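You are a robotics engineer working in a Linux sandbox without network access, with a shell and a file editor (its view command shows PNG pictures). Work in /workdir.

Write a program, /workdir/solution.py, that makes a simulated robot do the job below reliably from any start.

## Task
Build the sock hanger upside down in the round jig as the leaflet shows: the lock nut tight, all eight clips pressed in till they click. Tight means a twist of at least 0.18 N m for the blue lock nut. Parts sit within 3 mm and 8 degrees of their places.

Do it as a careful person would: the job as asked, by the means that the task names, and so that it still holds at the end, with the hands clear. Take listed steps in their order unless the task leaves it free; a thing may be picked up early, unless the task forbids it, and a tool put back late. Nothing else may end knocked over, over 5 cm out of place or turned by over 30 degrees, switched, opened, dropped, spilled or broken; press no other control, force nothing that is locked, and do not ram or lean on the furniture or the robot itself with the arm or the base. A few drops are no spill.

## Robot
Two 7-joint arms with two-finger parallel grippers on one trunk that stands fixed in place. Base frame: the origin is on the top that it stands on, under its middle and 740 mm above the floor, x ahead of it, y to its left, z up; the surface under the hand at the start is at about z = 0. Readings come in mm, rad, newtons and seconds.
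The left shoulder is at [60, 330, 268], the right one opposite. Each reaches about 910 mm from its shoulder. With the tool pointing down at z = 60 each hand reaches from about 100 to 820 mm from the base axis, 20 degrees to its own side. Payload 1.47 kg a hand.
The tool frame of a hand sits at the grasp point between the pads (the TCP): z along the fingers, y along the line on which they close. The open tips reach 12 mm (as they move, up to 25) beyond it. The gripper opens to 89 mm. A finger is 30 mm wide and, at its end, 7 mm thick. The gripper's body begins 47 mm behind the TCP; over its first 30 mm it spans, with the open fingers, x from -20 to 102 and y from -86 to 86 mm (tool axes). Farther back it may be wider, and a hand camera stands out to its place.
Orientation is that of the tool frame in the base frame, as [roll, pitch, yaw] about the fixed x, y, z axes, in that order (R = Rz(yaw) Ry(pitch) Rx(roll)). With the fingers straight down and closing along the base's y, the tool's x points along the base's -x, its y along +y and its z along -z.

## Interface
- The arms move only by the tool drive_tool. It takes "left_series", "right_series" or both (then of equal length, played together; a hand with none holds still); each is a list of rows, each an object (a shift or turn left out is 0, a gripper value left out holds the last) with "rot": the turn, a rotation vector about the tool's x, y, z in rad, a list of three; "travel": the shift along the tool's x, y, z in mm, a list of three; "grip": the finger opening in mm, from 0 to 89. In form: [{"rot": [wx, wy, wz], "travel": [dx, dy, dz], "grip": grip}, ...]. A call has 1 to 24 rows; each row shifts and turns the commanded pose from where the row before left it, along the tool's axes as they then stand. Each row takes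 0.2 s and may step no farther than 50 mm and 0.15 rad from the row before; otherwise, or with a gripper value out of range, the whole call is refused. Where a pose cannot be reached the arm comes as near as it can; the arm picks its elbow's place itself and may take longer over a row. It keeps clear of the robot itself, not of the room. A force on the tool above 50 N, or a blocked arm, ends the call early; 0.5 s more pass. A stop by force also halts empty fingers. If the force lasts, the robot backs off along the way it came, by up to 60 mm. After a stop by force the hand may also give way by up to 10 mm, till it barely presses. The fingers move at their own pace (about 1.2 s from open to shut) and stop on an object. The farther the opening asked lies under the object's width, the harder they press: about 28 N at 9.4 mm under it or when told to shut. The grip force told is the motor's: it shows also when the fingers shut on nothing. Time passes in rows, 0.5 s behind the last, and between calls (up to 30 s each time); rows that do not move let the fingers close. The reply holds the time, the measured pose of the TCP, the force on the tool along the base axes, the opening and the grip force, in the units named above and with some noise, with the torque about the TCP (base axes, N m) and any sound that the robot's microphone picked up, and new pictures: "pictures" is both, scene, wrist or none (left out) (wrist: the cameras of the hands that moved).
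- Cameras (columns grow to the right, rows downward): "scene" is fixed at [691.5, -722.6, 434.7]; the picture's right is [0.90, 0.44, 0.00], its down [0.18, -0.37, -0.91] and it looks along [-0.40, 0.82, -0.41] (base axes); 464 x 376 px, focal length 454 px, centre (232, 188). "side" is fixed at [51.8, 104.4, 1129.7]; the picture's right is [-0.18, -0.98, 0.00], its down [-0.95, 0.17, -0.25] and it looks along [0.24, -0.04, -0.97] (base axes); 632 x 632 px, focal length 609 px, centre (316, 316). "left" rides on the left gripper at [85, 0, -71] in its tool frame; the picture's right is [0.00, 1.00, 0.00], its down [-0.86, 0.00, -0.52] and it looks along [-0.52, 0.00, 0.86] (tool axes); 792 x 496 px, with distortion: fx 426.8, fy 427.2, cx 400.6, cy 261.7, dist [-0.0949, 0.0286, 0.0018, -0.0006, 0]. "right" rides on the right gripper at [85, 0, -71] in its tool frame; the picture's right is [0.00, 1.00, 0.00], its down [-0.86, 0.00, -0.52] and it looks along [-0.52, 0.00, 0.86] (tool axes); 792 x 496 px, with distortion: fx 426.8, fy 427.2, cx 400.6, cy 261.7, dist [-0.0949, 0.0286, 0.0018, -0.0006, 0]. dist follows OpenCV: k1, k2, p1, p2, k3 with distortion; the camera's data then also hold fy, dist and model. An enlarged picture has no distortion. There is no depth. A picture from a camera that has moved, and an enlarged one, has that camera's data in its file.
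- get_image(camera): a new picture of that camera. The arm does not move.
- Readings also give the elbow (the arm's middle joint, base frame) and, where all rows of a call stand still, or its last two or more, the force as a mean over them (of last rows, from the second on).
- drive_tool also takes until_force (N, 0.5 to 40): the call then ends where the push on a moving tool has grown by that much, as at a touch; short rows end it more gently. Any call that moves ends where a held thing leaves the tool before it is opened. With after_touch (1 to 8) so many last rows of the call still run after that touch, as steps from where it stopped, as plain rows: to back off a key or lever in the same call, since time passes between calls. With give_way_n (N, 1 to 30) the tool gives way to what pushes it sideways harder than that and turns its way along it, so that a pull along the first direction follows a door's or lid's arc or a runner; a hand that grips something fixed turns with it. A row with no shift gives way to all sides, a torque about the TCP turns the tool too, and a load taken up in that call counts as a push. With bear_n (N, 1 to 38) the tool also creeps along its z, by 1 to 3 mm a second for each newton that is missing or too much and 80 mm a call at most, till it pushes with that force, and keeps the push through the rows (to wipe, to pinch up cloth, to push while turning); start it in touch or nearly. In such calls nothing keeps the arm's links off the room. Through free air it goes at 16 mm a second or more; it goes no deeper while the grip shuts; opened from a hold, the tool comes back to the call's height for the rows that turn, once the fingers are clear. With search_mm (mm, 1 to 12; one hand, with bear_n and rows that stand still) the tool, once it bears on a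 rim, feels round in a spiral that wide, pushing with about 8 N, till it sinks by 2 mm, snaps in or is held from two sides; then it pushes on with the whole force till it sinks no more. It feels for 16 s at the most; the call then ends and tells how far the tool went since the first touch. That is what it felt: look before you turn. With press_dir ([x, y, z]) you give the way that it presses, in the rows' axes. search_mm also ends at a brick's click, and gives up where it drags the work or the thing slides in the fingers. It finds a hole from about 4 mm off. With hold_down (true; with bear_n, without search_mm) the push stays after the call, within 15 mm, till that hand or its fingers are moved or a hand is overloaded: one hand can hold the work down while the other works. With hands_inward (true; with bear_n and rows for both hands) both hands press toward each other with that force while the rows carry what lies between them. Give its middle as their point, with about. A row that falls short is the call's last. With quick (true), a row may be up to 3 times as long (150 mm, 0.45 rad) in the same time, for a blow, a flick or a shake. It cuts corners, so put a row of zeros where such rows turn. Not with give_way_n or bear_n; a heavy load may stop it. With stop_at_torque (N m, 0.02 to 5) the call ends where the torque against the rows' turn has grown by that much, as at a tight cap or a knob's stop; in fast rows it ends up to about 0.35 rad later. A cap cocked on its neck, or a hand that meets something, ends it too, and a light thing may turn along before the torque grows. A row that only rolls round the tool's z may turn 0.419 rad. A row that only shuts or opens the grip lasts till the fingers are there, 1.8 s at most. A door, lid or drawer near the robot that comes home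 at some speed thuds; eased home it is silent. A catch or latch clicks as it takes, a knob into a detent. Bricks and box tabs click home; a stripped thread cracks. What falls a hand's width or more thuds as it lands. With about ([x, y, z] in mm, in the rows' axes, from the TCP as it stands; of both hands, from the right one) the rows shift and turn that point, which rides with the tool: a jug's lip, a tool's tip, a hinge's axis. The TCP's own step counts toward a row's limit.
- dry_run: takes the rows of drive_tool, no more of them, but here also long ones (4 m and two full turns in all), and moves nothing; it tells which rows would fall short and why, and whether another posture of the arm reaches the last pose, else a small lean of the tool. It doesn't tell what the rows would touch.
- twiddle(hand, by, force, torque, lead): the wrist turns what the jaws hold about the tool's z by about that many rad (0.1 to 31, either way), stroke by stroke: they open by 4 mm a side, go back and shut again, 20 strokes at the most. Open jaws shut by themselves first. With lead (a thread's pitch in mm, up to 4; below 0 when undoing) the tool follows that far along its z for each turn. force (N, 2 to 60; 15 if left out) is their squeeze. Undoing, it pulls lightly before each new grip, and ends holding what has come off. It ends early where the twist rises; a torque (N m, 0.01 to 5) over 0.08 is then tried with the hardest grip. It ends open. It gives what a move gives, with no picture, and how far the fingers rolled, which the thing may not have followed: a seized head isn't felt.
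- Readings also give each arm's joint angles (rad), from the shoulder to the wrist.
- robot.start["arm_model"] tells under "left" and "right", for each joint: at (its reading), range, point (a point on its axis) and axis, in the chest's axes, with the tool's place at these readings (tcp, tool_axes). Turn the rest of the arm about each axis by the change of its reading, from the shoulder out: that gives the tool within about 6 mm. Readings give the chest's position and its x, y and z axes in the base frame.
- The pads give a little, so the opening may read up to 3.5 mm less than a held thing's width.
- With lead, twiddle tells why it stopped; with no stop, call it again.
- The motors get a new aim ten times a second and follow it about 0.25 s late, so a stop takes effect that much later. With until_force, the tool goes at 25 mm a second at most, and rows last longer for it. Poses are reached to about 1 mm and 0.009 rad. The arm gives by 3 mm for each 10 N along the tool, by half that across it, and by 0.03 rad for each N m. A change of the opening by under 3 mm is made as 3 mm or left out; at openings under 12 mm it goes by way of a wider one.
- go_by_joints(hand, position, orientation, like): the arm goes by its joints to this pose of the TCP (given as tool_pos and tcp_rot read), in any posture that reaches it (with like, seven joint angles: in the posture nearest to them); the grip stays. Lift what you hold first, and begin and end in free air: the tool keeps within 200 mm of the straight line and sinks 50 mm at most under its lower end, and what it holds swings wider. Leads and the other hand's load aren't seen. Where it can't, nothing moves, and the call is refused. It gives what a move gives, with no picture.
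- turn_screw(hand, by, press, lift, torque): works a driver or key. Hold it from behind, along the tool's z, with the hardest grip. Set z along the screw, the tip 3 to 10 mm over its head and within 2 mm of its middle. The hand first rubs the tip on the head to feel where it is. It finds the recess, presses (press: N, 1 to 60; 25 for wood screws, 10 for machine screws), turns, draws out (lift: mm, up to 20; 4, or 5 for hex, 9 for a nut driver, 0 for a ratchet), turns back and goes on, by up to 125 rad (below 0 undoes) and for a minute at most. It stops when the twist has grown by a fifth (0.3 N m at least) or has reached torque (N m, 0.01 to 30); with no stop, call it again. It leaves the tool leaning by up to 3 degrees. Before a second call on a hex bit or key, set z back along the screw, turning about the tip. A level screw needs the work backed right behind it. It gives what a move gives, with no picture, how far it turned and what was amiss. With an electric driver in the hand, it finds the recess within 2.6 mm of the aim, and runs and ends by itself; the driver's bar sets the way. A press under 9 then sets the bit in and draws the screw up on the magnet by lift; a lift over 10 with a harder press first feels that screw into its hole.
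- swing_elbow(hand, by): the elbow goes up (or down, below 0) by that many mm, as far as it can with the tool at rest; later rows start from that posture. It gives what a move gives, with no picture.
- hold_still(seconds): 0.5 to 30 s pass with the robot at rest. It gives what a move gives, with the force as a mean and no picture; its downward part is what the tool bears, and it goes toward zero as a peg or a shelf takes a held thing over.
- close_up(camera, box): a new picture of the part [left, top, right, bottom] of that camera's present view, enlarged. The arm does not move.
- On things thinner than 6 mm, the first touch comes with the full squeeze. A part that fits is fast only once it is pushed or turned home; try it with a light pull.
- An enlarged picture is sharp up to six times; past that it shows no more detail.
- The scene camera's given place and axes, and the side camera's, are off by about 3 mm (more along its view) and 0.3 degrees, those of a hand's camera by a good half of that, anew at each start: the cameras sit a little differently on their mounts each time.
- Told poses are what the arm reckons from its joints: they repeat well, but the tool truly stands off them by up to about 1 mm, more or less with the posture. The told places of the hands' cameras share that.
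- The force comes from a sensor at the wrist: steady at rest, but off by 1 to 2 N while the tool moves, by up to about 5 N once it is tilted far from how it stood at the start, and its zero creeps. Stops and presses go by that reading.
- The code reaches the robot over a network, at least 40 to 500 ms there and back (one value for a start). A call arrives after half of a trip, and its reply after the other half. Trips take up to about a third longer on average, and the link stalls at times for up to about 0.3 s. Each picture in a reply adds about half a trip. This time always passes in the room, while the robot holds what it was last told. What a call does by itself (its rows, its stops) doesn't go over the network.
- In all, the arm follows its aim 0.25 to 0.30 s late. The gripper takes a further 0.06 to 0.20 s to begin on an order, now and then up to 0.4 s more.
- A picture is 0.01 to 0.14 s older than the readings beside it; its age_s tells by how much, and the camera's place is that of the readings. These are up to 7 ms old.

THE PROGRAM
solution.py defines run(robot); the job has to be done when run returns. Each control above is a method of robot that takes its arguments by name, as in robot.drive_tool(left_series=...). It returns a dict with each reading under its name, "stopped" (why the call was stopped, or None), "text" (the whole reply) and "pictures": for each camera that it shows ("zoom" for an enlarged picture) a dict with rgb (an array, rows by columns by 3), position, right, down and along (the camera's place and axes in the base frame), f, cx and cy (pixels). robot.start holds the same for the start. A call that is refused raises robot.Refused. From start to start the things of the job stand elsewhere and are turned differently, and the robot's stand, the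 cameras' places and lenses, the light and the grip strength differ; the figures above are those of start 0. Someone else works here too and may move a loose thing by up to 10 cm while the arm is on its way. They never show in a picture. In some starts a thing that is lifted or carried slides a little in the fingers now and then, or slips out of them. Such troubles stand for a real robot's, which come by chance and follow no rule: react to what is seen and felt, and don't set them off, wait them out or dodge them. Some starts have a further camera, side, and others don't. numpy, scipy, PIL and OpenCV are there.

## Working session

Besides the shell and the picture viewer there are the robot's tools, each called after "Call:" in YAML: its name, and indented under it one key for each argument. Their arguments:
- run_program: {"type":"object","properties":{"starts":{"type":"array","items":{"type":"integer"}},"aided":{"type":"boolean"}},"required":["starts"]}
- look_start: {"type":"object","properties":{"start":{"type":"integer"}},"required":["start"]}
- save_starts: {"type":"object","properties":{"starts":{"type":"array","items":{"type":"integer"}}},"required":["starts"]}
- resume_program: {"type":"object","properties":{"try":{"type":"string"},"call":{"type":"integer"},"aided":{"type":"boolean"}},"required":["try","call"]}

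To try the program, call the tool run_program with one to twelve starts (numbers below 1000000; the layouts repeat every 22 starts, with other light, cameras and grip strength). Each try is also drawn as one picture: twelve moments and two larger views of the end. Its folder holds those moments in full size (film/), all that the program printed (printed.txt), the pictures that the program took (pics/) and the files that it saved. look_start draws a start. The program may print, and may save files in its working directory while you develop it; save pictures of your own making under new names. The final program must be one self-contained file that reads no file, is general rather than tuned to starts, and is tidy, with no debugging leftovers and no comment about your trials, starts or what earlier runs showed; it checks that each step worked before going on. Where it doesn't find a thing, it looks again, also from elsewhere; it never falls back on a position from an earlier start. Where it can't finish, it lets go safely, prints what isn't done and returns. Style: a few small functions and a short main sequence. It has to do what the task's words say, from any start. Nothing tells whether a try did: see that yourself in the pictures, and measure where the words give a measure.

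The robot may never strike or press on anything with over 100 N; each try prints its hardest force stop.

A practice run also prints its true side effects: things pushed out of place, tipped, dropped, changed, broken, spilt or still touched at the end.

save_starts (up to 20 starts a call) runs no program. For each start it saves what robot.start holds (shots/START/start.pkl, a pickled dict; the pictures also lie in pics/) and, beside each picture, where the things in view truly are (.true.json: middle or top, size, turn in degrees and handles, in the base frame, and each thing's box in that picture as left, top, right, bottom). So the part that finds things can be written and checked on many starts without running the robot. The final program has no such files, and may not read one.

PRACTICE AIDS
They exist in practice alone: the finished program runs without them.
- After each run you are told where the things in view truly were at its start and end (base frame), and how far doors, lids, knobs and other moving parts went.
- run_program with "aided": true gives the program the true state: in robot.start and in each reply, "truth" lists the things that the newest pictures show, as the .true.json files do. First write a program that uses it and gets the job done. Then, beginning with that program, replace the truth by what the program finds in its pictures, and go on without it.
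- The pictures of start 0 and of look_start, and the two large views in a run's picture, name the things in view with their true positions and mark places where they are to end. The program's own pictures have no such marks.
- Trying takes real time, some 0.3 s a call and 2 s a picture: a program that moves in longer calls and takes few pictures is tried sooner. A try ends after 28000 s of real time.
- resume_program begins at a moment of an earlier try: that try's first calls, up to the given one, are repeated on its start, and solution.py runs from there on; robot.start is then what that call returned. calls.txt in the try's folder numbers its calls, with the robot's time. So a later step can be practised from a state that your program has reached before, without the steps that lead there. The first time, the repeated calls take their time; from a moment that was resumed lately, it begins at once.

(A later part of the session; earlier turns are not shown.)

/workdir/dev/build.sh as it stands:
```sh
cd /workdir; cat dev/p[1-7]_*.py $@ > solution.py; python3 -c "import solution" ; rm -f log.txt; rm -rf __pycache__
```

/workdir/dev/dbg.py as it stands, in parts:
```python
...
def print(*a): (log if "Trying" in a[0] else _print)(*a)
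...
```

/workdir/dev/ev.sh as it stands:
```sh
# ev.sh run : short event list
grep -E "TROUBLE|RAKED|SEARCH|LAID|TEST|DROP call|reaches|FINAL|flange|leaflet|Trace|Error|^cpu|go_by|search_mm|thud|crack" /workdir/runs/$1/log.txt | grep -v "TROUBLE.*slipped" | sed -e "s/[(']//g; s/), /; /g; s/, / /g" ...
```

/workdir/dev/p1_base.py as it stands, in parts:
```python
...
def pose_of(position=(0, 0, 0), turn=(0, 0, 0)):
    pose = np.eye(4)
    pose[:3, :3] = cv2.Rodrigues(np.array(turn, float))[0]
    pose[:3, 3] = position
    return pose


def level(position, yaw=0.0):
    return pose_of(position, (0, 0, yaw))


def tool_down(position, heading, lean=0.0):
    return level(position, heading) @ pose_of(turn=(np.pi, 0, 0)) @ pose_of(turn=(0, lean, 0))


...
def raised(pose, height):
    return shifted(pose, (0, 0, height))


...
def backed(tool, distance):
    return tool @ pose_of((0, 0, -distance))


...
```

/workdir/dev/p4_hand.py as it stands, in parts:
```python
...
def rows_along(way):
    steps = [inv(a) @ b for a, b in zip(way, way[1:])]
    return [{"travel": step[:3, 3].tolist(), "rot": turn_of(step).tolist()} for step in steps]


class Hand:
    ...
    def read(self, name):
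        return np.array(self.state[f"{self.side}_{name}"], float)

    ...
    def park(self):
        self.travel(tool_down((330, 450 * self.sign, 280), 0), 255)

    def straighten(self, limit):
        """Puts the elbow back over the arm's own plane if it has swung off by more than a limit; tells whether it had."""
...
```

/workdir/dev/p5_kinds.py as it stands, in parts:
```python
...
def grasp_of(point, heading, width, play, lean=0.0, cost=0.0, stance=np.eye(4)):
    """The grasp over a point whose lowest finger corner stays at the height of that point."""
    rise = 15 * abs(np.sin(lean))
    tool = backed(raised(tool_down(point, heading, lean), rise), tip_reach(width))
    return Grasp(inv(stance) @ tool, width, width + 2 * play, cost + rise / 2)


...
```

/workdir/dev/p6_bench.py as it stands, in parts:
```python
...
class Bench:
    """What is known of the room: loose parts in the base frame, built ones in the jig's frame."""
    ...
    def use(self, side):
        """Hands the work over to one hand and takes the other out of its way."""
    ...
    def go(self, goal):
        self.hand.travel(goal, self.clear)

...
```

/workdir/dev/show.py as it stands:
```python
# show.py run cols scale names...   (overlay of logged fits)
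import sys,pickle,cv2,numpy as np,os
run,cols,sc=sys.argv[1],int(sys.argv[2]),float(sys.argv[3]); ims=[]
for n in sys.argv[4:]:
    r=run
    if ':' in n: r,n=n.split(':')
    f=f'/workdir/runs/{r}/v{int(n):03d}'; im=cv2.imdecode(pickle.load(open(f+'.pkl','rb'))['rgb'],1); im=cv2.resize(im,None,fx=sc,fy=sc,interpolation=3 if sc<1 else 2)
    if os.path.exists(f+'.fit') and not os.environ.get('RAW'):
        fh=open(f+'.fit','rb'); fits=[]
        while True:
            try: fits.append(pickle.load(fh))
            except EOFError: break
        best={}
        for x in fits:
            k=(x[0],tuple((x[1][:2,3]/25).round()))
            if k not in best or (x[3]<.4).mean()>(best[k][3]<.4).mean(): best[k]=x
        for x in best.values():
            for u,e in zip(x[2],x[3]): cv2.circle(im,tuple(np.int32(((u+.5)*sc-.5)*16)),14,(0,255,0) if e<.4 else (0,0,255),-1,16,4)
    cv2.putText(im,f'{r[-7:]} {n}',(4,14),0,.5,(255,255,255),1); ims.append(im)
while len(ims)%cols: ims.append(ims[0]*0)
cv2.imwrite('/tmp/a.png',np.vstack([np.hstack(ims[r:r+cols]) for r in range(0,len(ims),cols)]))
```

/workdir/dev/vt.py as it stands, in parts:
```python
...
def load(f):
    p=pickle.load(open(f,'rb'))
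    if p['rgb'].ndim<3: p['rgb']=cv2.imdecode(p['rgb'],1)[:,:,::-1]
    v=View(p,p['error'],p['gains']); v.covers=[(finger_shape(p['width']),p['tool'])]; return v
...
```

Call:
run_program:
  starts: [4,9,14,16,11,19]

```text
start 4: the program ran to its end; ended at 889 s after 614 calls; force stops 0; side effects: none; picture: runs/020_start4/film.png
truly, at the start (base frame, mm): white hanger hook middle [460.0, -225.0, 50.0], turned -85.0 degrees; grey pinned hub middle [492.0, -349.0, 9.0], turned -104.0 degrees; long teal arm middle [137.0, 177.0, 8.0], turned -120.0 degrees; short orange arm middle [161.0, 335.0, 8.0], turned -110.0 degrees; long teal arm middle [268.0, 112.0, 8.0], turned -99.0 degrees; short orange arm middle [282.0, 368.0, 8.0], turned -113.0 degrees; long teal arm middle [335.0, 143.0, 8.0], turned -105.0 degrees; short orange arm middle [341.0, 308.0, 8.0], turned -88.0 degrees; long teal arm middle [415.0, 204.0, 8.0], turned -65.0 degrees; short orange arm middle [497.0, 255.0, 8.0], turned -104.0 degrees; yellow swivel clip middle [244.0, -245.0, 31.0], turned -108.0 degrees; yellow swivel clip middle [229.0, -289.0, 31.0], turned -108.0 degrees; yellow swivel clip middle [215.0, -332.0, 31.0], turned -108.0 degrees; yellow swivel clip middle [201.0, -376.0, 31.0], turned -108.0 degrees; yellow swivel clip middle [291.0, -261.0, 31.0], turned -108.0 degrees; yellow swivel clip middle [277.0, -304.0, 31.0], turned -108.0 degrees
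truly, at the end (base frame, mm): white hanger hook middle [365.0, -51.0, 50.0], turned -90.0 degrees; grey pinned hub middle [365.0, -50.0, 71.0], turned 1.0 degrees; long teal arm middle [440.0, -50.0, 80.0], turned 0.0 degrees; short orange arm middle [161.0, 335.0, 8.0], turned -110.0 degrees; long teal arm middle [365.0, 25.0, 80.0], turned 90.0 degrees; short orange arm middle [325.0, -10.0, 80.0], turned 135.0 degrees; long teal arm middle [290.0, -50.0, 80.0], turned 179.0 degrees; short orange arm middle [406.0, -10.0, 80.0], turned 46.0 degrees; long teal arm middle [365.0, -125.0, 80.0], turned -90.0 degrees; short orange arm middle [325.0, -91.0, 80.0], turned -136.0 degrees; yellow swivel clip middle [244.0, -245.0, 31.0], turned -108.0 degrees; yellow swivel clip middle [229.0, -289.0, 31.0], turned -108.0 degrees; yellow swivel clip middle [215.0, -332.0, 31.0], turned -108.0 degrees; yellow swivel clip middle [201.0, -376.0, 31.0], turned -108.0 degrees; yellow swivel clip middle [291.0, -261.0, 31.0], turned -108.0 degrees; yellow swivel clip middle [277.0, -304.0, 31.0], turned -108.0 degrees
Not done: the orange arm could not be fitted; 1 x orange arm not fitted; 1 x lock nut not fitted; 8 x clip not fitted.

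start 9: the program ran to its end; ended at 1154 s after 646 calls; force stops 0; side effects: none; picture: runs/020_start9/film.png
truly, at the start (base frame, mm): white hanger hook middle [567.0, -82.0, 50.0], turned -71.0 degrees; grey pinned hub middle [463.0, -218.0, 9.0], turned -118.0 degrees; long teal arm middle [175.0, 352.0, 8.0], turned -88.0 degrees; short orange arm middle [118.0, 497.0, 8.0], turned -127.0 degrees; long teal arm middle [254.0, 364.0, 8.0], turned -89.0 degrees; short orange arm middle [425.0, 433.0, 8.0], turned -87.0 degrees; long teal arm middle [321.0, 331.0, 8.0], turned -85.0 degrees; short orange arm middle [227.0, 510.0, 8.0], turned -114.0 degrees; long teal arm middle [380.0, 375.0, 8.0], turned -99.0 degrees; short orange arm middle [448.0, 545.0, 8.0], turned -81.0 degrees; yellow swivel clip middle [280.0, -52.0, 31.0], turned -116.0 degrees; yellow swivel clip middle [260.0, -93.0, 31.0], turned -116.0 degrees; yellow swivel clip middle [240.0, -134.0, 31.0], turned -116.0 degrees; yellow swivel clip middle [220.0, -176.0, 31.0], turned -116.0 degrees; yellow swivel clip middle [325.0, -73.0, 31.0], turned -116.0 degrees; yellow swivel clip middle [305.0, -115.0, 31.0], turned -116.0 degrees
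truly, at the end (base frame, mm): white hanger hook middle [365.0, 149.0, 50.0], turned -88.0 degrees; grey pinned hub middle [365.0, 149.0, 71.0], turned -90.0 degrees; long teal arm middle [441.0, 150.0, 80.0], turned 2.0 degrees; short orange arm middle [405.0, 190.0, 80.0], turned 47.0 degrees; long teal arm middle [290.0, 149.0, 80.0], turned 180.0 degrees; short orange arm middle [324.0, 108.0, 80.0], turned -135.0 degrees; long teal arm middle [365.0, 224.0, 80.0], turned 91.0 degrees; short orange arm middle [325.0, 189.0, 80.0], turned 135.0 degrees; long teal arm middle [365.0, 73.0, 80.0], turned -90.0 degrees; short orange arm middle [406.0, 109.0, 80.0], turned -44.0 degrees; yellow swivel clip middle [364.0, 276.0, 102.0], turned -90.0 degrees; yellow swivel clip middle [431.0, 85.0, 102.0], turned 137.0 degrees; yellow swivel clip middle [301.0, 214.0, 102.0], turned -46.0 degrees; yellow swivel clip middle [238.0, 150.0, 102.0], turned -1.0 degrees; yellow swivel clip middle [366.0, 20.0, 102.0], turned -91.0 degrees; yellow swivel clip middle [494.0, 151.0, 102.0], turned -176.0 degrees
The sock hanger is built.

start 14: the program ran to its end; ended at 1286 s after 837 calls; force stops 0; side effects: none; picture: runs/020_start14/film.png
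truly, at the start (base frame, mm): white hanger hook middle [518.0, -84.0, 50.0], turned -100.0 degrees; grey pinned hub middle [356.0, -171.0, 9.0], turned -68.0 degrees; long teal arm middle [170.0, 321.0, 8.0], turned -111.0 degrees; short orange arm middle [136.0, 452.0, 8.0], turned -102.0 degrees; long teal arm middle [243.0, 414.0, 8.0], turned -101.0 degrees; short orange arm middle [248.0, 564.0, 8.0], turned -99.0 degrees; long teal arm middle [320.0, 339.0, 8.0], turned -105.0 degrees; short orange arm middle [442.0, 552.0, 8.0], turned -98.0 degrees; long teal arm middle [416.0, 331.0, 8.0], turned -71.0 degrees; short orange arm middle [372.0, 569.0, 8.0], turned -68.0 degrees; yellow swivel clip middle [170.0, -50.0, 31.0], turned -103.0 degrees; yellow swivel clip middle [160.0, -95.0, 31.0], turned -103.0 degrees; yellow swivel clip middle [150.0, -140.0, 31.0], turned -103.0 degrees; yellow swivel clip middle [140.0, -185.0, 31.0], turned -103.0 degrees; yellow swivel clip middle [219.0, -61.0, 31.0], turned -103.0 degrees; yellow swivel clip middle [209.0, -106.0, 31.0], turned -103.0 degrees
truly, at the end (base frame, mm): white hanger hook middle [365.0, 149.0, 50.0], turned -90.0 degrees; grey pinned hub middle [365.0, 150.0, 71.0], turned 0.0 degrees; long teal arm middle [170.0, 321.0, 8.0], turned -111.0 degrees; short orange arm middle [324.0, 109.0, 80.0], turned -135.0 degrees; long teal arm middle [365.0, 225.0, 80.0], turned 90.0 degrees; short orange arm middle [406.0, 190.0, 80.0], turned 45.0 degrees; long teal arm middle [290.0, 150.0, 80.0], turned -180.0 degrees; short orange arm middle [405.0, 109.0, 80.0], turned -45.0 degrees; long teal arm middle [365.0, 75.0, 80.0], turned -90.0 degrees; short orange arm middle [324.0, 190.0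, 80.0], turned 134.0 degrees; yellow swivel clip middle [170.0, -50.0, 31.0], turned -103.0 degrees; yellow swivel clip middle [160.0, -95.0, 31.0], turned -103.0 degrees; yellow swivel clip middle [150.0, -140.0, 31.0], turned -103.0 degrees; yellow swivel clip middle [140.0, -185.0, 31.0], turned -103.0 degrees; yellow swivel clip middle [219.0, -61.0, 31.0], turned -103.0 degrees; yellow swivel clip middle [209.0, -106.0, 31.0], turned -103.0 degrees
Not done: the teal arm could not be fitted; 1 x teal arm not fitted; 1 x lock nut not fitted; 8 x clip not fitted.

start 16: the program ran to its end; ended at 1110 s after 650 calls; force stops 0; side effects: none; picture: runs/020_start16/film.png
truly, at the start (base frame, mm): white hanger hook middle [479.0, -135.0, 50.0], turned -98.0 degrees; grey pinned hub middle [504.0, -315.0, 9.0], turned -100.0 degrees; long teal arm middle [164.0, 273.0, 8.0], turned -122.0 degrees; short orange arm middle [137.0, 415.0, 8.0], turned -101.0 degrees; long teal arm middle [242.0, 204.0, 8.0], turned -80.0 degrees; short orange arm middle [260.0, 348.0, 8.0], turned -80.0 degrees; long teal arm middle [315.0, 249.0, 8.0], turned -76.0 degrees; short orange arm middle [268.0, 468.0, 8.0], turned -118.0 degrees; long teal arm middle [385.0, 278.0, 8.0], turned -101.0 degrees; short orange arm middle [378.0, 423.0, 8.0], turned -125.0 degrees; yellow swivel clip middle [318.0, -178.0, 31.0], turned -94.0 degrees; yellow swivel clip middle [314.0, -224.0, 31.0], turned -94.0 degrees; yellow swivel clip middle [311.0, -269.0, 31.0], turned -94.0 degrees; yellow swivel clip middle [308.0, -315.0, 31.0], turned -94.0 degrees; yellow swivel clip middle [368.0, -181.0, 31.0], turned -94.0 degrees; yellow swivel clip middle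 [364.0, -227.0, 31.0], turned -94.0 degrees
truly, at the end (base frame, mm): white hanger hook middle [365.0, 49.0, 50.0], turned -88.0 degrees; grey pinned hub middle [365.0, 48.0, 71.0], turned 1.0 degrees; long teal arm middle [365.0, -27.0, 80.0], turned -90.0 degrees; short orange arm middle [405.0, 89.0, 80.0], turned 46.0 degrees; long teal arm middle [289.0, 49.0, 80.0], turned 179.0 degrees; short orange arm middle [325.0, 89.0, 80.0], turned 134.0 degrees; long teal arm middle [365.0, 124.0, 80.0], turned 90.0 degrees; short orange arm middle [324.0, 8.0, 80.0], turned -136.0 degrees; long teal arm middle [440.0, 50.0, 80.0], turned 2.0 degrees; short orange arm middle [406.0, 9.0, 80.0], turned -43.0 degrees; yellow swivel clip middle [432.0, -15.0, 102.0], turned 134.0 degrees; yellow swivel clip middle [301.0, 114.0, 102.0], turned -45.0 degrees; yellow swivel clip middle [428.0, 114.0, 102.0], turned -134.0 degrees; yellow swivel clip middle [236.0, 50.0, 102.0], turned -1.0 degrees; yellow swivel clip middle [493.0, 51.0, 102.0], turned -1.0 degrees; yellow swivel clip middle [364.0, 176.0, 102.0], turned -89.0 degrees
The sock hanger is built.

start 11: the program ran to its end; ended at 1150 s after 653 calls; force stops 0; side effects: none; picture: runs/020_start11/film.png
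truly, at the start (base frame, mm): white hanger hook middle [426.0, -162.0, 50.0], turned -104.0 degrees; grey pinned hub middle [540.0, -238.0, 9.0], turned -85.0 degrees; long teal arm middle [180.0, 246.0, 8.0], turned -121.0 degrees; short orange arm middle [211.0, 402.0, 8.0], turned -67.0 degrees; long teal arm middle [292.0, 260.0, 8.0], turned -99.0 degrees; short orange arm middle [305.0, 474.0, 8.0], turned -94.0 degrees; long teal arm middle [340.0, 314.0, 8.0], turned -94.0 degrees; short orange arm middle [352.0, 447.0, 8.0], turned -88.0 degrees; long teal arm middle [493.0, 189.0, 8.0], turned -98.0 degrees; short orange arm middle [409.0, 450.0, 8.0], turned -111.0 degrees; yellow swivel clip middle [157.0, -80.0, 31.0], turned -69.0 degrees; yellow swivel clip middle [174.0, -122.0, 31.0], turned -69.0 degrees; yellow swivel clip middle [190.0, -165.0, 31.0], turned -69.0 degrees; yellow swivel clip middle [207.0, -208.0, 31.0], turned -69.0 degrees; yellow swivel clip middle [204.0, -62.0, 31.0], turned -69.0 degrees; yellow swivel clip middle [220.0, -105.0, 31.0], turned -69.0 degrees
truly, at the end (base frame, mm): white hanger hook middle [365.0, 49.0, 50.0], turned -91.0 degrees; grey pinned hub middle [365.0, 50.0, 71.0], turned -2.0 degrees; long teal arm middle [365.0, -26.0, 80.0], turned -89.0 degrees; short orange arm middle [405.0, 90.0, 80.0], turned 47.0 degrees; long teal arm middle [365.0, 125.0, 80.0], turned 91.0 degrees; short orange arm middle [324.0, 9.0, 80.0], turned -134.0 degrees; long teal arm middle [290.0, 50.0, 80.0], turned -179.0 degrees; short orange arm middle [406.0, 9.0, 80.0], turned -44.0 degrees; long teal arm middle [441.0, 50.0, 80.0], turned 1.0 degrees; short orange arm middle [324.0, 90.0, 80.0], turned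 136.0 degrees; yellow swivel clip middle [300.0, -16.0, 102.0], turned -134.0 degrees; yellow swivel clip middle [237.0, 49.0, 102.0], turned 1.0 degrees; yellow swivel clip middle [364.0, 178.0, 102.0], turned -90.0 degrees; yellow swivel clip middle [366.0, -78.0, 102.0], turned -90.0 degrees; yellow swivel clip middle [300.0, 114.0, 102.0], turned -42.0 degrees; yellow swivel clip middle [431.0, -14.0, 102.0], turned 133.0 degrees
The sock hanger is built.

start 19: the program ran to its end; ended at 1388 s after 691 calls; force stops 0; side effects: none; picture: runs/020_start19/film.png
truly, at the start (base frame, mm): white hanger hook middle [508.0, -162.0, 50.0], turned -112.0 degrees; grey pinned hub middle [379.0, -262.0, 9.0], turned -122.0 degrees; long teal arm middle [173.0, 275.0, 8.0], turned -99.0 degrees; short orange arm middle [230.0, 414.0, 8.0], turned -105.0 degrees; long teal arm middle [244.0, 218.0, 8.0], turned -87.0 degrees; short orange arm middle [280.0, 412.0, 8.0], turned -97.0 degrees; long teal arm middle [329.0, 299.0, 8.0], turned -97.0 degrees; short orange arm middle [333.0, 421.0, 8.0], turned -100.0 degrees; long teal arm middle [385.0, 246.0, 8.0], turned -96.0 degrees; short orange arm middle [414.0, 425.0, 8.0], turned -63.0 degrees; yellow swivel clip middle [212.0, -91.0, 31.0], turned -128.0 degrees; yellow swivel clip middle [184.0, -127.0, 31.0], turned -128.0 degrees; yellow swivel clip middle [155.0, -163.0, 31.0], turned -128.0 degrees; yellow swivel clip middle [127.0, -199.0, 31.0], turned -128.0 degrees; yellow swivel clip middle [251.0, -122.0, 31.0], turned -128.0 degrees; yellow swivel clip middle [223.0, -158.0, 31.0], turned -128.0 degrees
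truly, at the end (base frame, mm): white hanger hook middle [365.0, 49.0, 50.0], turned -91.0 degrees; grey pinned hub middle [366.0, 49.0, 71.0], turned -92.0 degrees; long teal arm middle [440.0, 50.0, 80.0], turned 2.0 degrees; short orange arm middle [325.0, 90.0, 80.0], turned 136.0 degrees; long teal arm middle [365.0, 124.0, 80.0], turned 91.0 degrees; short orange arm middle [405.0, 90.0, 80.0], turned 47.0 degrees; long teal arm middle [290.0, 49.0, 80.0], turned 180.0 degrees; short orange arm middle [324.0, 8.0, 80.0], turned -135.0 degrees; long teal arm middle [365.0, -26.0, 80.0], turned -89.0 degrees; short orange arm middle [406.0, 9.0, 80.0], turned -43.0 degrees; yellow swivel clip middle [493.0, 51.0, 102.0], turned -179.0 degrees; yellow swivel clip middle [431.0, -15.0, 102.0], turned 136.0 degrees; yellow swivel clip middle [300.0, -16.0, 102.0], turned -137.0 degrees; yellow swivel clip middle [364.0, 177.0, 102.0], turned -89.0 degrees; yellow swivel clip middle [366.0, -79.0, 102.0], turned 90.0 degrees; yellow swivel clip middle [238.0, 50.0, 102.0], turned 0.0 degrees
The sock hanger is built.
```

```bash
cd /workdir; for s in 4 9 14 16 11 19; do echo "== $s"; sh dev/ev.sh 020_start$s 170 | grep -v leaflet | awk '/reaches/{n++; if(n>3) next} {print}' | head -16; done
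```

```text
== 4
   reaches False [151.27 204.29  27.9 ] twist -2.35 lean 55 wrist 199
   reaches False [145.76 194.77  27.9 ] twist -2.31 lean 55 wrist 191
   reaches False [141.24 186.98  27.9 ] twist -2.27 lean 55 wrist 186
TROUBLE the fingers did not get the orange arm
TROUBLE the orange arm was not where it had been
  . l 550.4 drive 6 {bear_n: 8 search_mm: 5} [207.7 132.7  74.2] F [ 0.8  0.1 -0.4] T [-0.02  0.06 -0.09] w 8.1 J3 -2.4 
TROUBLE the teal arm does not sit right
  . l 589.8 go_by 0 {position: [329.7 450.0 281.4] orientation: [3.138 0.002 0.003] like: [-0.4207058808396205 -0.65 0.0 2.4 0.0 1.35 -0.4176986955063171]} [329.7 449.9 2
SEARCH v052 4 teal [440.79 -50.24  79.68] score 0.12 at [337.56 -58.89 113.89] tilt 28 cpu 2.89
RAKED False orange arm [161. 334.   8.] to None lean 0 cpu 1.06
TROUBLE the orange arm lies where it cant be taken
SEARCH v060 4 orange [160.94 333.98   7.51] score 0.92 at [161.26 334.45   8.91] tilt 2 cpu 1.73
RAKED False orange arm [161. 334.   9.] to None lean 0 cpu 1.06
TROUBLE the orange arm lies where it cant be taken
SEARCH v064 4 orange [161.26 334.45   8.91] score 0.88 at [161.24 334.47   8.79] tilt 2 cpu 2.18
RAKED False orange arm [161. 334.   9.] to None lean 0 cpu 1.23
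== 9
   reaches False [173.   378.98  30.08] twist -2.63 lean 40 wrist 233
   reaches False [173.44 367.99  30.08] twist -2.60 lean 40 wrist 224
   reaches False [173.81 359.    30.08] twist -2.58 lean 40 wrist 216
  . l 366.3 go_by 0 {position: [329.8 450.0 280.0] orientation: [-3.138 -0.002 -0.003] like: [-0.41643601466635205 -0.65 0.0 2.4 0.0 1.35 -0.4194288293330488]} [330.2 450
  . l 441.9 go_by 0 {position: [330.3 450.0 280.3] orientation: [3.14 0.006 -0.005] like: [-0.41697347034738635 -0.65 0.0 2.4 0.0 1.35 -0.4219639144751035]} [330.3 449.8 
flange 83.96 19
FINAL [0.66 -1.6 0.2; 0.6 -0.2 0.3; 0.62 -0.7 1.0; 0.6 -0.8 -0.5; 0.6 -1.5 2.0; 0.67 -1.7 -0.9; 0.73 -0.1 -1.2; 0.62 -2.0 0.8; 0.7 -3.4 1.1)]
flange 84.14 0
FINAL [0.67 -1.0 0.1; 0.76 -0.6 0.1; 0.67 0.1 1.3; 0.62 -0.8 -0.1; 0.68 -1.5 1.4; 0.47 -1.1 -1.1; 0.6 0.4 -1.1; 0.71 -1.7 1.0; 0.56 -2.8 -0.3)]
cpu 47.52
== 14
   reaches False [175.18 337.5   30.04] twist -2.67 lean 40 wrist 232
   reaches False [178.06 345.16  30.39] twist -2.63 lean 32 wrist 214
   reaches False [179.05 347.8   30.04] twist -2.69 lean 40 wrist 241
  DROP call 146 255.9 [375.8 441.1 139.9] 0 1.0]] heard: thud stopped in row 12 left hand): the held thing left the tool; the commanded pose is now the measured one
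SEARCH v030 4 orange [375.8 441.1 139.9] score 0.68 at [350.86 464.86   8.07] tilt 1 cpu 7.21
TROUBLE the fingers did not get the orange arm
  . l 303.9 go_by 0 {position: [329.8 450.2 279.7] orientation: [3.14 -0.003 0.002] like: [-0.4213560669127963 -0.65 0.0 2.4 0.0 1.35 -0.4193608448704387]} [329.8 450.4 2
SEARCH v034 4 orange [350.86 464.86   8.07] score 0.57 at [385.22 425.39   8.09] tilt 2 cpu 9.66
TROUBLE the orange arm was not where it had been
RAKED False orange arm [659. -57.   8.] to None lean 0 cpu 0.44
TROUBLE the orange arm lies where it cant be taken
SEARCH v047 4 orange [658.63 -57.4    7.51] score 0.16 at [513.29  58.14 113.48] tilt 60 cpu 7.68
SEARCH v056 4 orange [530.   0.   0.] score 0.22 at [380.16   6.06 140.44] tilt 93 cpu 12.1
SEARCH v060 4 orange [ 530. -190.    0.] score 0.25 at [386.92 -85.47 143.66] tilt 85 cpu 5.13
SEARCH v064 4 orange [530. 190.   0.] score 0.16 at [402.11 195.21 117.38] tilt 83 cpu 11.99
SEARCH v068 4 orange [340.   0.   0.] score 0.33 at [488.74 -80.79  33.02] tilt 60 cpu 15.15
== 16
   reaches False [178.52 297.55  30.05] twist -2.60 lean 40 wrist 227
   reaches False [172.68 288.23  30.05] twist -2.57 lean 40 wrist 218
   reaches False [167.9  280.6   30.05] twist -2.55 lean 40 wrist 210
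TROUBLE the orange arm was not where it had been
  . l 358.1 go_by 0 {position: [330.6 450.2 280.8] orientation: [3.14 0.002 0.0] like: [-0.4185543770691756 -0.65 0.0 2.4 0.0 1.35 -0.4185511917614262]} [330.9 450.3 280.
flange 84.21 19
FINAL [0.66 -3.5 0.5; 0.65 0.7 1.1; 0.62 -1.7 3.1; 0.75 -1.2 -1.8; 0.66 -1.9 3.8; 0.55 -0.7 -2.7; 0.64 -3.9 0.5; 0.75 -3.3 0.7; 0.57 0.8 0.9)]
flange 84.03 0
FINAL [0.67 -1.5 0.1; 0.72 -0.1 1.4; 0.65 -0.4 1.6; 0.7 -0.8 -0.4; 0.63 -1.6 1.6; 0.56 -0.3 -1.7; 0.67 -2.3 -0.6; 0.74 -1.4 0.7; 0.59 1.0 0.3)]
cpu 51.76
== 11
   reaches False [194.71 269.71  30.06] twist -2.45 lean 40 wrist 230
   reaches False [189.   260.31  30.07] twist -2.42 lean 40 wrist 221
   reaches False [184.34 252.62  30.07] twist -2.39 lean 40 wrist 215
  . l 186.9 go_by 0 {position: [330.4 450.1 279.9] orientation: [-3.14 0.001 0.002] like: [-0.416430928251517 -0.65 0.0 2.4 0.0 1.35 -0.4144325209061881]} [330.9 450.  27
TROUBLE the fingers did not get the orange arm
flange 84.57 18
FINAL [0.7 -1.6 0.4; 0.76 -2.0 -0.4; 0.64 -0.8 0.8; 0.59 -0.4 1.2; 0.75 -0.0 -0.2; 0.73 -0.3 1.1; 0.63 -2.0 1.6; 0.66 -1.1 -0.7; 0.59 -0.5 0.1)]
flange 83.76 0
FINAL [0.68 -0.5 -0.0; 0.64 -0.9 -0.4; 0.76 0.4 0.7; 0.66 -0.4 0.9; 0.64 0.6 -0.9; 0.64 0.7 0.7; 0.6 -1.2 0.9; 0.55 -0.1 -1.0; 0.65 -0.2 0.7)]
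cpu 50.5
== 19
   reaches False [179.91 304.26  29.13] twist -2.54 lean 48 wrist 215
   reaches False [178.21 293.39  29.13] twist -2.50 lean 48 wrist 206
   reaches False [176.82 284.5   29.13] twist -2.48 lean 48 wrist 199
  . l 305.8 go_by 0 {position: [330.2 449.5 281.0] orientation: [-3.135 0.002 -0.002] like: [-0.41068340690610267 -0.65 0.0 2.4 0.0 1.35 -0.41269659239551926]} [330.5 449
  . l 489.9 go_by 0 {position: [329.8 450.1 280.7] orientation: [3.138 -0.007 0.002] like: [-0.42394771289739297 -0.65 0.0 2.4 0.0 1.35 -0.4219728613753353]} [330.  450. 
RAKED True teal arm [175. 274.   7.] to [237.34 261.12   7.48] lean 34 cpu 2.39
SEARCH v043 4 teal [237.34 261.12   7.48] score 0.64 at [293.98 251.66   7.77] tilt 4 cpu 5.96
flange 84.3 18
FINAL [0.73 -2.3 0.4; 0.71 -1.9 0.7; 0.61 -0.9 -0.6; 0.74 -0.8 1.8; 0.68 -1.8 2.1; 0.71 -1.3 -1.4; 0.71 -0.1 0.4; 0.81 -2.7 0.5; 0.78 -0.3 0.2)]
flange 84.38 0
FINAL [0.71 -1.4 -0.0; 0.81 -0.9 0.7; 0.75 -0.9 -0.1; 0.7 0.1 1.3; 0.65 -1.3 1.1; 0.68 -0.6 -1.6; 0.79 -0.2 0.1; 0.72 -1.6 -0.4; 0.67 0.7 -0.4)]
cpu 55.34
```

```bash
cd /workdir; grep -vE "^   fit measure_load|fit measure JIG|reaches" runs/020_start4/log.txt | awk '/^look v0(4[89]|5[01])/,/SEARCH v052/' | sed -e 's/ T \[[^]]*\]//; s/stopped in row//' | cut -c1-200 | head -30;  grep -E "^plan" runs/020_start4/log.txt | head -20 | cut -c1-80
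```

```text
look v048 left 567.7 [422.9 -53.8 181.3] hd -165 J [ 2.8 -1.1 -1.5  1.8 -1.1  1.6 -1.4]
look v049 left 571.8 [442.  -69.3 179.5] hd -85 J [ 2.9 -1.  -1.6  1.7 -1.   1.4 -0.1]
look v050 left 575.9 [459.4 -52.7 179.4] hd -5 J [ 2.9 -0.8 -1.8  1.7 -0.8  1.3  1.2]
look v051 left 580.0 [446.4 -32.3 179.2] hd 76 J [ 2.9 -0.5 -1.9  1.9 -0.6  1.1  2.4]
   fit measure teal 0.09 n210 d [-1.19 -0.45 0.00 | 0.00 0.00 -0.08]
TROUBLE the teal arm does not sit right
Trying again: the teal arm does not sit right.
  . l 589.8 go_by 0 {'position': [329.7, 450.0, 281.4], 'orientation': [3.138, 0.002, 0.003], 'like': [-0.4207058808396205, -0.65, 0.0, 2.4, 0.0, 1.35, -0.4176986955063171]} [329.7 449.9 281. ] F [ 0.
look v052 left 597.4 [393.7 -62.2 198.4] hd -165 J [ 0.4  0.2  0.5  1.9 -0.1  1.1 -2. ]
look v053 left 601.4 [ 444.2 -100.1  196.4] hd -85 J [ 0.6  0.4  0.3  1.6 -0.1  1.1 -0.6]
look v054 left 605.6 [490.2 -54.8 196.8] hd -5 J [ 0.7  0.4  0.1  1.6 -0.   1.1  0.7]
look v055 left 609.6 [453.9  -2.6 197.5] hd 75 J [ 0.8  0.2 -0.1  1.9  0.   1.   2. ]
SEARCH v052 4 teal [440.79 -50.24  79.68] score 0.12 at [337.56 -58.89 113.89] tilt 28 cpu 2.89
plan hook [ 461. -225.   51.] 2 lean 0 -> 0 cpu 0.12
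plan hub [ 493. -349.    8.] 4 lean 0 -> 0 cpu 0.98
plan teal arm [135. 176.   8.] 4 None cpu 0.37
plan teal arm [267. 111.   8.] 4 lean 0 -> 0 cpu 1.95
plan orange arm [160. 335.   8.] 4 None cpu 0.05
plan orange arm [281. 367.   8.] 4 lean 0 -> 0 cpu 1.77
plan orange arm [160. 335.   8.] 3 None cpu 0.04
plan orange arm [341. 308.   8.] 3 lean 0 -> 0 cpu 1.97
plan orange arm [160. 335.   8.] 2 None cpu 0.03
plan orange arm [497. 254.   8.] 2 lean 0 -> 0 cpu 2.19
plan orange arm [160. 335.   8.] 2 None cpu 0.04
plan orange arm [497. 255.   7.] 2 lean 0 -> 0 cpu 1.76
plan orange arm [161. 334.   8.] 2 None cpu 0.06
plan orange arm [490. 319.   8.] 2 lean 0 -> 0 cpu 1.57
plan teal arm [135. 176.   8.] 3 None cpu 0.27
plan teal arm [335. 142.   7.] 3 lean 0 -> 0 cpu 1.81
plan teal arm [135. 176.   8.] 2 None cpu 0.32
plan teal arm [416. 201.   8.] 2 lean 0 -> 0 cpu 1.64
plan teal arm [135. 176.   8.] 1 lean 55 -> 55 cpu 0.27
plan teal arm [203. 117.   8.] 1 lean 0 -> 0 cpu 0.74
```

```bash
cd /workdir; grep -vE "fit measure JIG" runs/020_start4/log.txt | awk '/lean 55 -> 55/,/look v048/' | sed -e 's/ T \[[^]]*\]//; s/stopped in row//' | cut -c1-230 | head -40; python3 dev/show.py 020_start4 3 0.55 43 44 45 46 47 60
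```

```text
plan teal arm [135. 176.   8.] 1 lean 55 -> 55 cpu 0.27
look v044 left 442.1 [162.3 224.   72.1] hd -121 J [ 0.4 -0.4 -0.7  3.1  0.5  1.1 -2.7]
   fit inspect teal 0.91 n212 d [-1.85 1.29 0.34 | 0.00 -0.04 0.16]
   fit inspect teal 0.47 n229 d [1.67 -1.63 0.06 | 0.00 -0.00 0.20]
  . l 449.2 drive 7 {'until_force': 4} [143.  187.2  27.4] F [ 0.7  0.  -0.1] w 18.4 J3 -2.1 
  . l 450.8 drive 1 {} [143.  187.3  27.4] F [ 0.9  0.1 -0.3] w 8.1 J3 -2.1 
look v045 left 456.8 [169.5 159.5 142.1] hd -108 J [ 0.6 -2.  -1.9  3.2 -1.   1.6 -1. ]
   fit measure_load teal 0.98 n95 d [1.31 -0.04 -0.01 | -0.00 -0.01 0.11]
   fit measure HUB 0.00 n7 d [0.00 -0.00 0.00 | 0.00 0.00 -0.00]
   over [-188.59  234.05   42.22] [  -1.96    0.39 -102.7 ]
  . l 471.9 drive 24 {'until_force': 4} [200.9 137.3 144.2] F [ 0.7  0.1 -0.8] w 8.1 J3 -2.0 
  . l 477.5 drive 24 {'until_force': 4} [200.9 137.3 144.3] F [ 0.9  0.  -0.4] w 8.1 J3 -2.0 
  . l 483.0 drive 24 {'until_force': 4} [200.9 137.3 144.2] F [ 0.8  0.  -0.5] w 8.1 J3 -2.0 
  . l 488.6 drive 24 {'until_force': 4} [200.9 137.3 144.3] F [ 0.8 -0.1 -0.6] w 8.1 J3 -2.0 
  . l 494.2 drive 24 {'until_force': 4} [200.9 137.3 144.3] F [ 0.8 -0.1 -0.8] w 8.1 J3 -2.0 
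  . l 496.0 drive 5 {'until_force': 4} [200.9 137.3 144.2] F [ 0.9  0.1 -0.6] w 8.1 J3 -2.0 
height 43.3
look v046 left 501.3 [207.1 133.4 150.6] hd -97 J [ 0.7 -2.  -2.   3.2 -1.2  1.4 -0.8]
   fit measure_load teal 0.98 n95 d [-0.37 -0.08 -0.00 | 0.00 -0.01 -0.00]
   fit measure HUB 0.71 n70 d [0.35 0.22 -0.00 | 0.00 -0.00 0.32]
   over [-176.18  224.21   49.67] [ -2.46   0.8  -97.3 ]
  . l 515.8 drive 24 {'until_force': 4} [207.4 132.5 150.8] F [ 0.8  0.2 -0.4] w 8.1 J3 -2.0 
  . l 521.4 drive 24 {'until_force': 4} [207.4 132.5 150.8] F [ 0.7  0.1 -0.5] w 8.1 J3 -2.0 
  . l 526.9 drive 24 {'until_force': 4} [207.4 132.5 150.8] F [ 0.6  0.2 -0.7] w 8.1 J3 -2.0 
  . l 532.5 drive 24 {'until_force': 4} [207.4 132.5 150.8] F [ 0.7  0.4 -0.7] w 8.1 J3 -2.0 
  . l 537.6 drive 22 {'until_force': 4} [207.4 132.5 150.8] F [ 0.7  0.1 -0.8] w 8.1 J3 -2.0 
  . l 550.4 drive 6 {'bear_n': 8, 'search_mm': 5} [207.7 132.7  74.2] F [ 0.8  0.1 -0.4] w 8.1 J3 -2.4 
  . l 552.4 drive 6 {'bear_n': 1, 'give_way_n': 1} [207.4 132.5  71. ] F [ 1.   0.1 -0.2] w 8.1 J3 -2.3 
  . l 554.4 drive 6 {'bear_n': 1, 'give_way_n': 1} [207.4 132.5  68.3] F [ 0.8  0.2 -0.7] w 8.1 J3 -2.3 
height -32.63
look v047 left 559.8 [213.2 169.9  93.2] hd -97 J [ 0.6 -1.7 -2.1  3.1 -1.2  1.3 -1.2]
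   fit measure teal 0.00 n0 d [-0.00 0.00 -0.00 | -0.00 -0.00 0.00]
look v048 left 567.7 [422.9 -53.8 181.3] hd -165 J [ 2.8 -1.1 -1.5  1.8 -1.1  1.6 -1.4]
```

View /tmp/a.png

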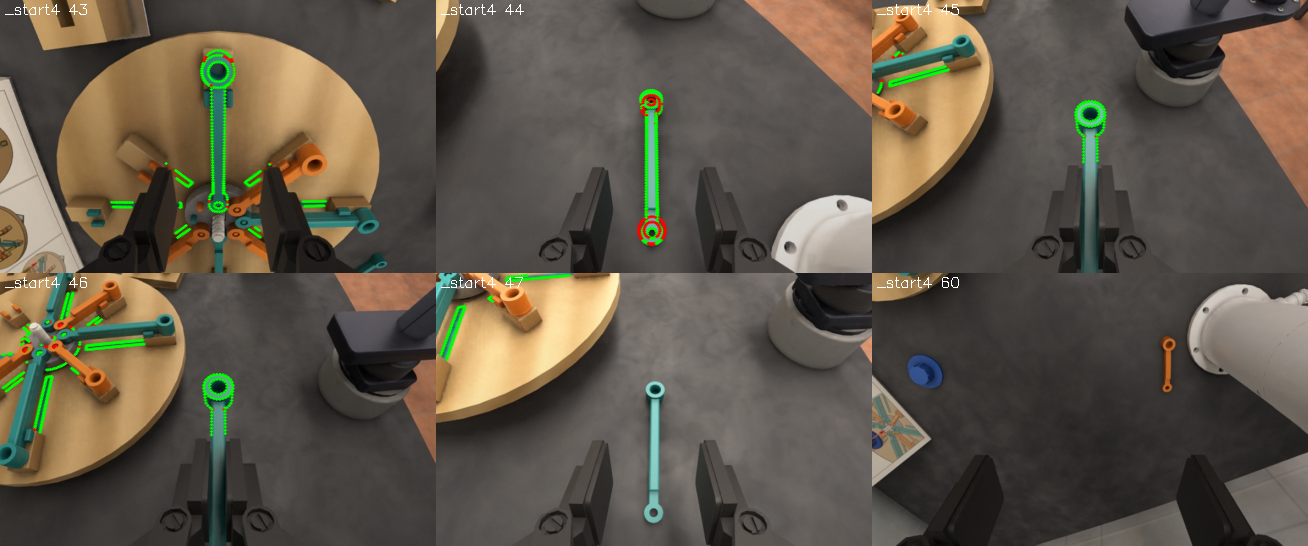

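```bash
cd /workdir; grep -B22 -m1 "RAKED" runs/020_start4/log.txt | grep reaches | sed -n '1,20p' | cut -c1-90 | paste - - ; grep -B22 "RAKED False teal" runs/020_start14/log.txt | grep reaches | sed -n '1,8p' | cut -c1-90 | paste - -;  python3 - <<'E'
import pickle,numpy as np
np.set_printoptions(precision=1,suppress=True,linewidth=150)
m=pickle.load(open('/workdir/shots/4/start.pkl','rb'))['arm_model']['left']
for k in m: print(k,np.array(m[k]).round(3).tolist())
E
```

```text
   reaches False [170.4  360.31  30.42] twist -2.70 lean 32 wrist 218	   reaches False [145.82 337.2   31.08] twist -0.11 lean 34 wrist 222
   reaches False [145.82 337.2   31.08] twist -0.11 lean 34 wrist 222	   reaches False [141.83 333.98  31.08] twist -0.02 lean 34 wrist 220
   reaches False [141.83 333.98  31.08] twist -0.02 lean 34 wrist 220	
   reaches False [176.16 336.89  30.06] twist -2.67 lean 40 wrist 232	   reaches False [179.03 344.55  30.42] twist -2.62 lean 32 wrist 215
   reaches False [180.02 347.18  30.07] twist -2.69 lean 40 wrist 242	   reaches False [172.99 328.46  30.06] twist -2.65 lean 40 wrist 224
   reaches False [176.16 336.89  30.06] twist -2.67 lean 40 wrist 232	   reaches False [179.03 344.55  30.42] twist -2.62 lean 32 wrist 215
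   reaches False [180.02 347.18  30.07] twist -2.69 lean 40 wrist 242	   reaches False [172.99 328.46  30.06] twist -2.65 lean 40 wrist 224
at [0.331, 0.252, 0.368, 1.446, -0.09, 1.46, -2.441]
range [[-3.054, 3.054], [-2.025, 2.059], [-3.054, 3.054], [-0.052, 3.159], [-3.054, 3.054], [-1.658, 3.107], [-3.054, 3.054]]
point [[60.0, 330.0, 0.0], [60.0, 330.0, 0.0], [129.1, 306.2, 283.8], [167.9, 272.9, 271.5], [439.6, 54.0, 310.4], [439.6, 54.0, 310.4], [497.8, 5.0, 213.4]]
axis [[0.0, 0.0, -1.0], [0.325, 0.946, 0.0], [-0.236, 0.081, -0.968], [0.633, 0.769, -0.09], [-0.761, 0.639, 0.111], [0.643, 0.766, -0.001], [0.0, 0.001, 1.0]]Traceback (most recent call last):
  File "<stdin>", line 4, in <module>
numpy._core._exceptions._UFuncOutputCastingError: Cannot cast ufunc 'multiply' output from dtype('float64') to dtype('bool') with casting rule 'same_kind'
```

```bash
cd /workdir; cat > dev/x3.py <<'E'

def log(*a): pass
def run(robot):
    b = Bench(robot); b.jig = level((365, -50, 0), np.pi / 2)
    for h in b.hands.values(): h.jig = b.jig
    h = b.use("left"); h.park(); h.straighten(0); b.go(tool_down((350, 330, 200), 0)); texts = set()
    print(h.read("joint angles"))
    def test(tool):
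        way = [h.pose] + h.way(h.pose, raised(backed(tool, 50), 80), 40, True)[1:] + [backed(tool, 50), tool]
        t = robot.dry_run(left_series=rows_along(way))["text"]
        if "every row is in reach" in t: return "ok"
        if len(texts) < 5: texts.add(t[:330])
        return "XX"
    for lean in (20, 26, 30, 34, 38):
        print("pitch", lean, " ".join("%d:%s" % (r, test(grasp_of(h.shoulder + (r, 0, 2), 0, 22, 0, -np.radians(lean)).tool)) for r in (60, 70, 80, 90, 100, 110, 120, 130, 140)))
    for hd in (np.pi / 2, -np.pi / 2):
      for lean in (20, 26, 32, 38):
        print("roll", lean, " ".join("%d:%s" % (r, test(backed(pose_of(h.shoulder + (r, 0, 6), (0, np.radians(lean), 0)) @ tool_down((0, 0, 0), hd), 25))) for r in (60, 70, 80, 90, 100, 110, 120, 130, 140)))
    for t in texts: print(t)
E
sh dev/build.sh dev/x3.py
```

```text
(no output)
```

Call:
run_program:
  starts: [4]

```text
start 4: the program ran to its end; ended at 40 s after 122 calls; force stops 0; side effects: none; picture: runs/021_start4/film.png
truly, at the start (base frame, mm): white hanger hook middle [460.0, -225.0, 50.0], turned -85.0 degrees; grey pinned hub middle [492.0, -349.0, 9.0], turned -104.0 degrees; long teal arm middle [137.0, 177.0, 8.0], turned -120.0 degrees; short orange arm middle [161.0, 335.0, 8.0], turned -110.0 degrees; long teal arm middle [268.0, 112.0, 8.0], turned -99.0 degrees; short orange arm middle [282.0, 368.0, 8.0], turned -113.0 degrees; long teal arm middle [335.0, 143.0, 8.0], turned -105.0 degrees; short orange arm middle [341.0, 308.0, 8.0], turned -88.0 degrees; long teal arm middle [415.0, 204.0, 8.0], turned -65.0 degrees; short orange arm middle [497.0, 255.0, 8.0], turned -104.0 degrees; yellow swivel clip middle [244.0, -245.0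, 31.0], turned -108.0 degrees; yellow swivel clip middle [229.0, -289.0, 31.0], turned -108.0 degrees; yellow swivel clip middle [215.0, -332.0, 31.0], turned -108.0 degrees; yellow swivel clip middle [201.0, -376.0, 31.0], turned -108.0 degrees; yellow swivel clip middle [291.0, -261.0, 31.0], turned -108.0 degrees; yellow swivel clip middle [277.0, -304.0, 31.0], turned -108.0 degrees
truly, at the end (base frame, mm): white hanger hook middle [460.0, -225.0, 50.0], turned -85.0 degrees; grey pinned hub middle [492.0, -349.0, 9.0], turned -104.0 degrees; long teal arm middle [137.0, 177.0, 8.0], turned -120.0 degrees; short orange arm middle [161.0, 335.0, 8.0], turned -110.0 degrees; long teal arm middle [268.0, 112.0, 8.0], turned -99.0 degrees; short orange arm middle [282.0, 368.0, 8.0], turned -113.0 degrees; long teal arm middle [335.0, 143.0, 8.0], turned -105.0 degrees; short orange arm middle [341.0, 308.0, 8.0], turned -88.0 degrees; long teal arm middle [415.0, 204.0, 8.0], turned -65.0 degrees; short orange arm middle [497.0, 255.0, 8.0], turned -104.0 degrees; yellow swivel clip middle [244.0, -245.0, 31.0], turned -108.0 degrees; yellow swivel clip middle [229.0, -289.0, 31.0], turned -108.0 degrees; yellow swivel clip middle [215.0, -332.0, 31.0], turned -108.0 degrees; yellow swivel clip middle [201.0, -376.0, 31.0], turned -108.0 degrees; yellow swivel clip middle [291.0, -261.0, 31.0], turned -108.0 degrees; yellow swivel clip middle [277.0, -304.0, 31.0], turned -108.0 degrees
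[-0.237 -0.625  0.216  2.665  0.141  1.094 -0.129]
pitch 20 60:XX 70:XX 80:XX 90:ok 100:ok 110:ok 120:ok 130:ok 140:ok
pitch 26 60:XX 70:XX 80:ok 90:ok 100:ok 110:ok 120:ok 130:ok 140:ok
pitch 30 60:XX 70:XX 80:ok 90:ok 100:ok 110:ok 120:ok 130:ok 140:ok
pitch 34 60:XX 70:XX 80:ok 90:ok 100:ok 110:ok 120:ok 130:ok 140:ok
pitch 38 60:XX 70:ok 80:ok 90:ok 100:ok 110:ok 120:ok 130:ok 140:ok
roll 20 60:XX 70:XX 80:XX 90:XX 100:XX 110:XX 120:XX 130:XX 140:ok
roll 26 60:XX 70:XX 80:XX 90:XX 100:XX 110:XX 120:XX 130:ok 140:ok
roll 32 60:XX 70:XX 80:XX 90:XX 100:XX 110:XX 120:XX 130:ok 140:ok
roll 38 60:XX 70:XX 80:XX 90:XX 100:XX 110:XX 120:ok 130:ok 140:ok
roll 20 60:XX 70:XX 80:XX 90:XX 100:XX 110:XX 120:XX 130:XX 140:ok
roll 26 60:XX 70:XX 80:XX 90:XX 100:XX 110:XX 120:XX 130:ok 140:ok
roll 32 60:XX 70:XX 80:XX 90:XX 100:XX 110:XX 120:XX 130:ok 140:ok
roll 38 60:XX 70:XX 80:XX 90:XX 100:XX 110:XX 120:ok 130:ok 140:ok
left hand would fall short: row 7 (row 7: the arm would meet the robot's body; short by 25.0 mm and 0.0 rad; no clear posture reaches the last pose from here; it does with the tool turned by [-0.175, 0.192, 0.07] rad about the base axes)
left hand would fall short: row 6, 7 (row 6: the arm would meet the robot's body; short by 5.0 mm and 0.0 rad; no clear posture reaches the last pose from here)
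left hand would fall short: row 6, 7, 8 (row 6: the arm would meet the robot's body; short by 6.0 mm and 0.017 rad; no clear posture reaches the last pose from here)
left hand would fall short: row 8 (row 8: the arm would meet the robot's body; short by 36.0 mm and 0.0 rad; no clear posture reaches the last pose from here)
left hand would fall short: row 7 (row 7: the arm would meet the robot's body; short by 15.0 mm and 0.0 rad; no clear posture reaches the last pose from here; it does with the tool turned by [0.471, 0.0, -0.227] rad about the base axes)
```

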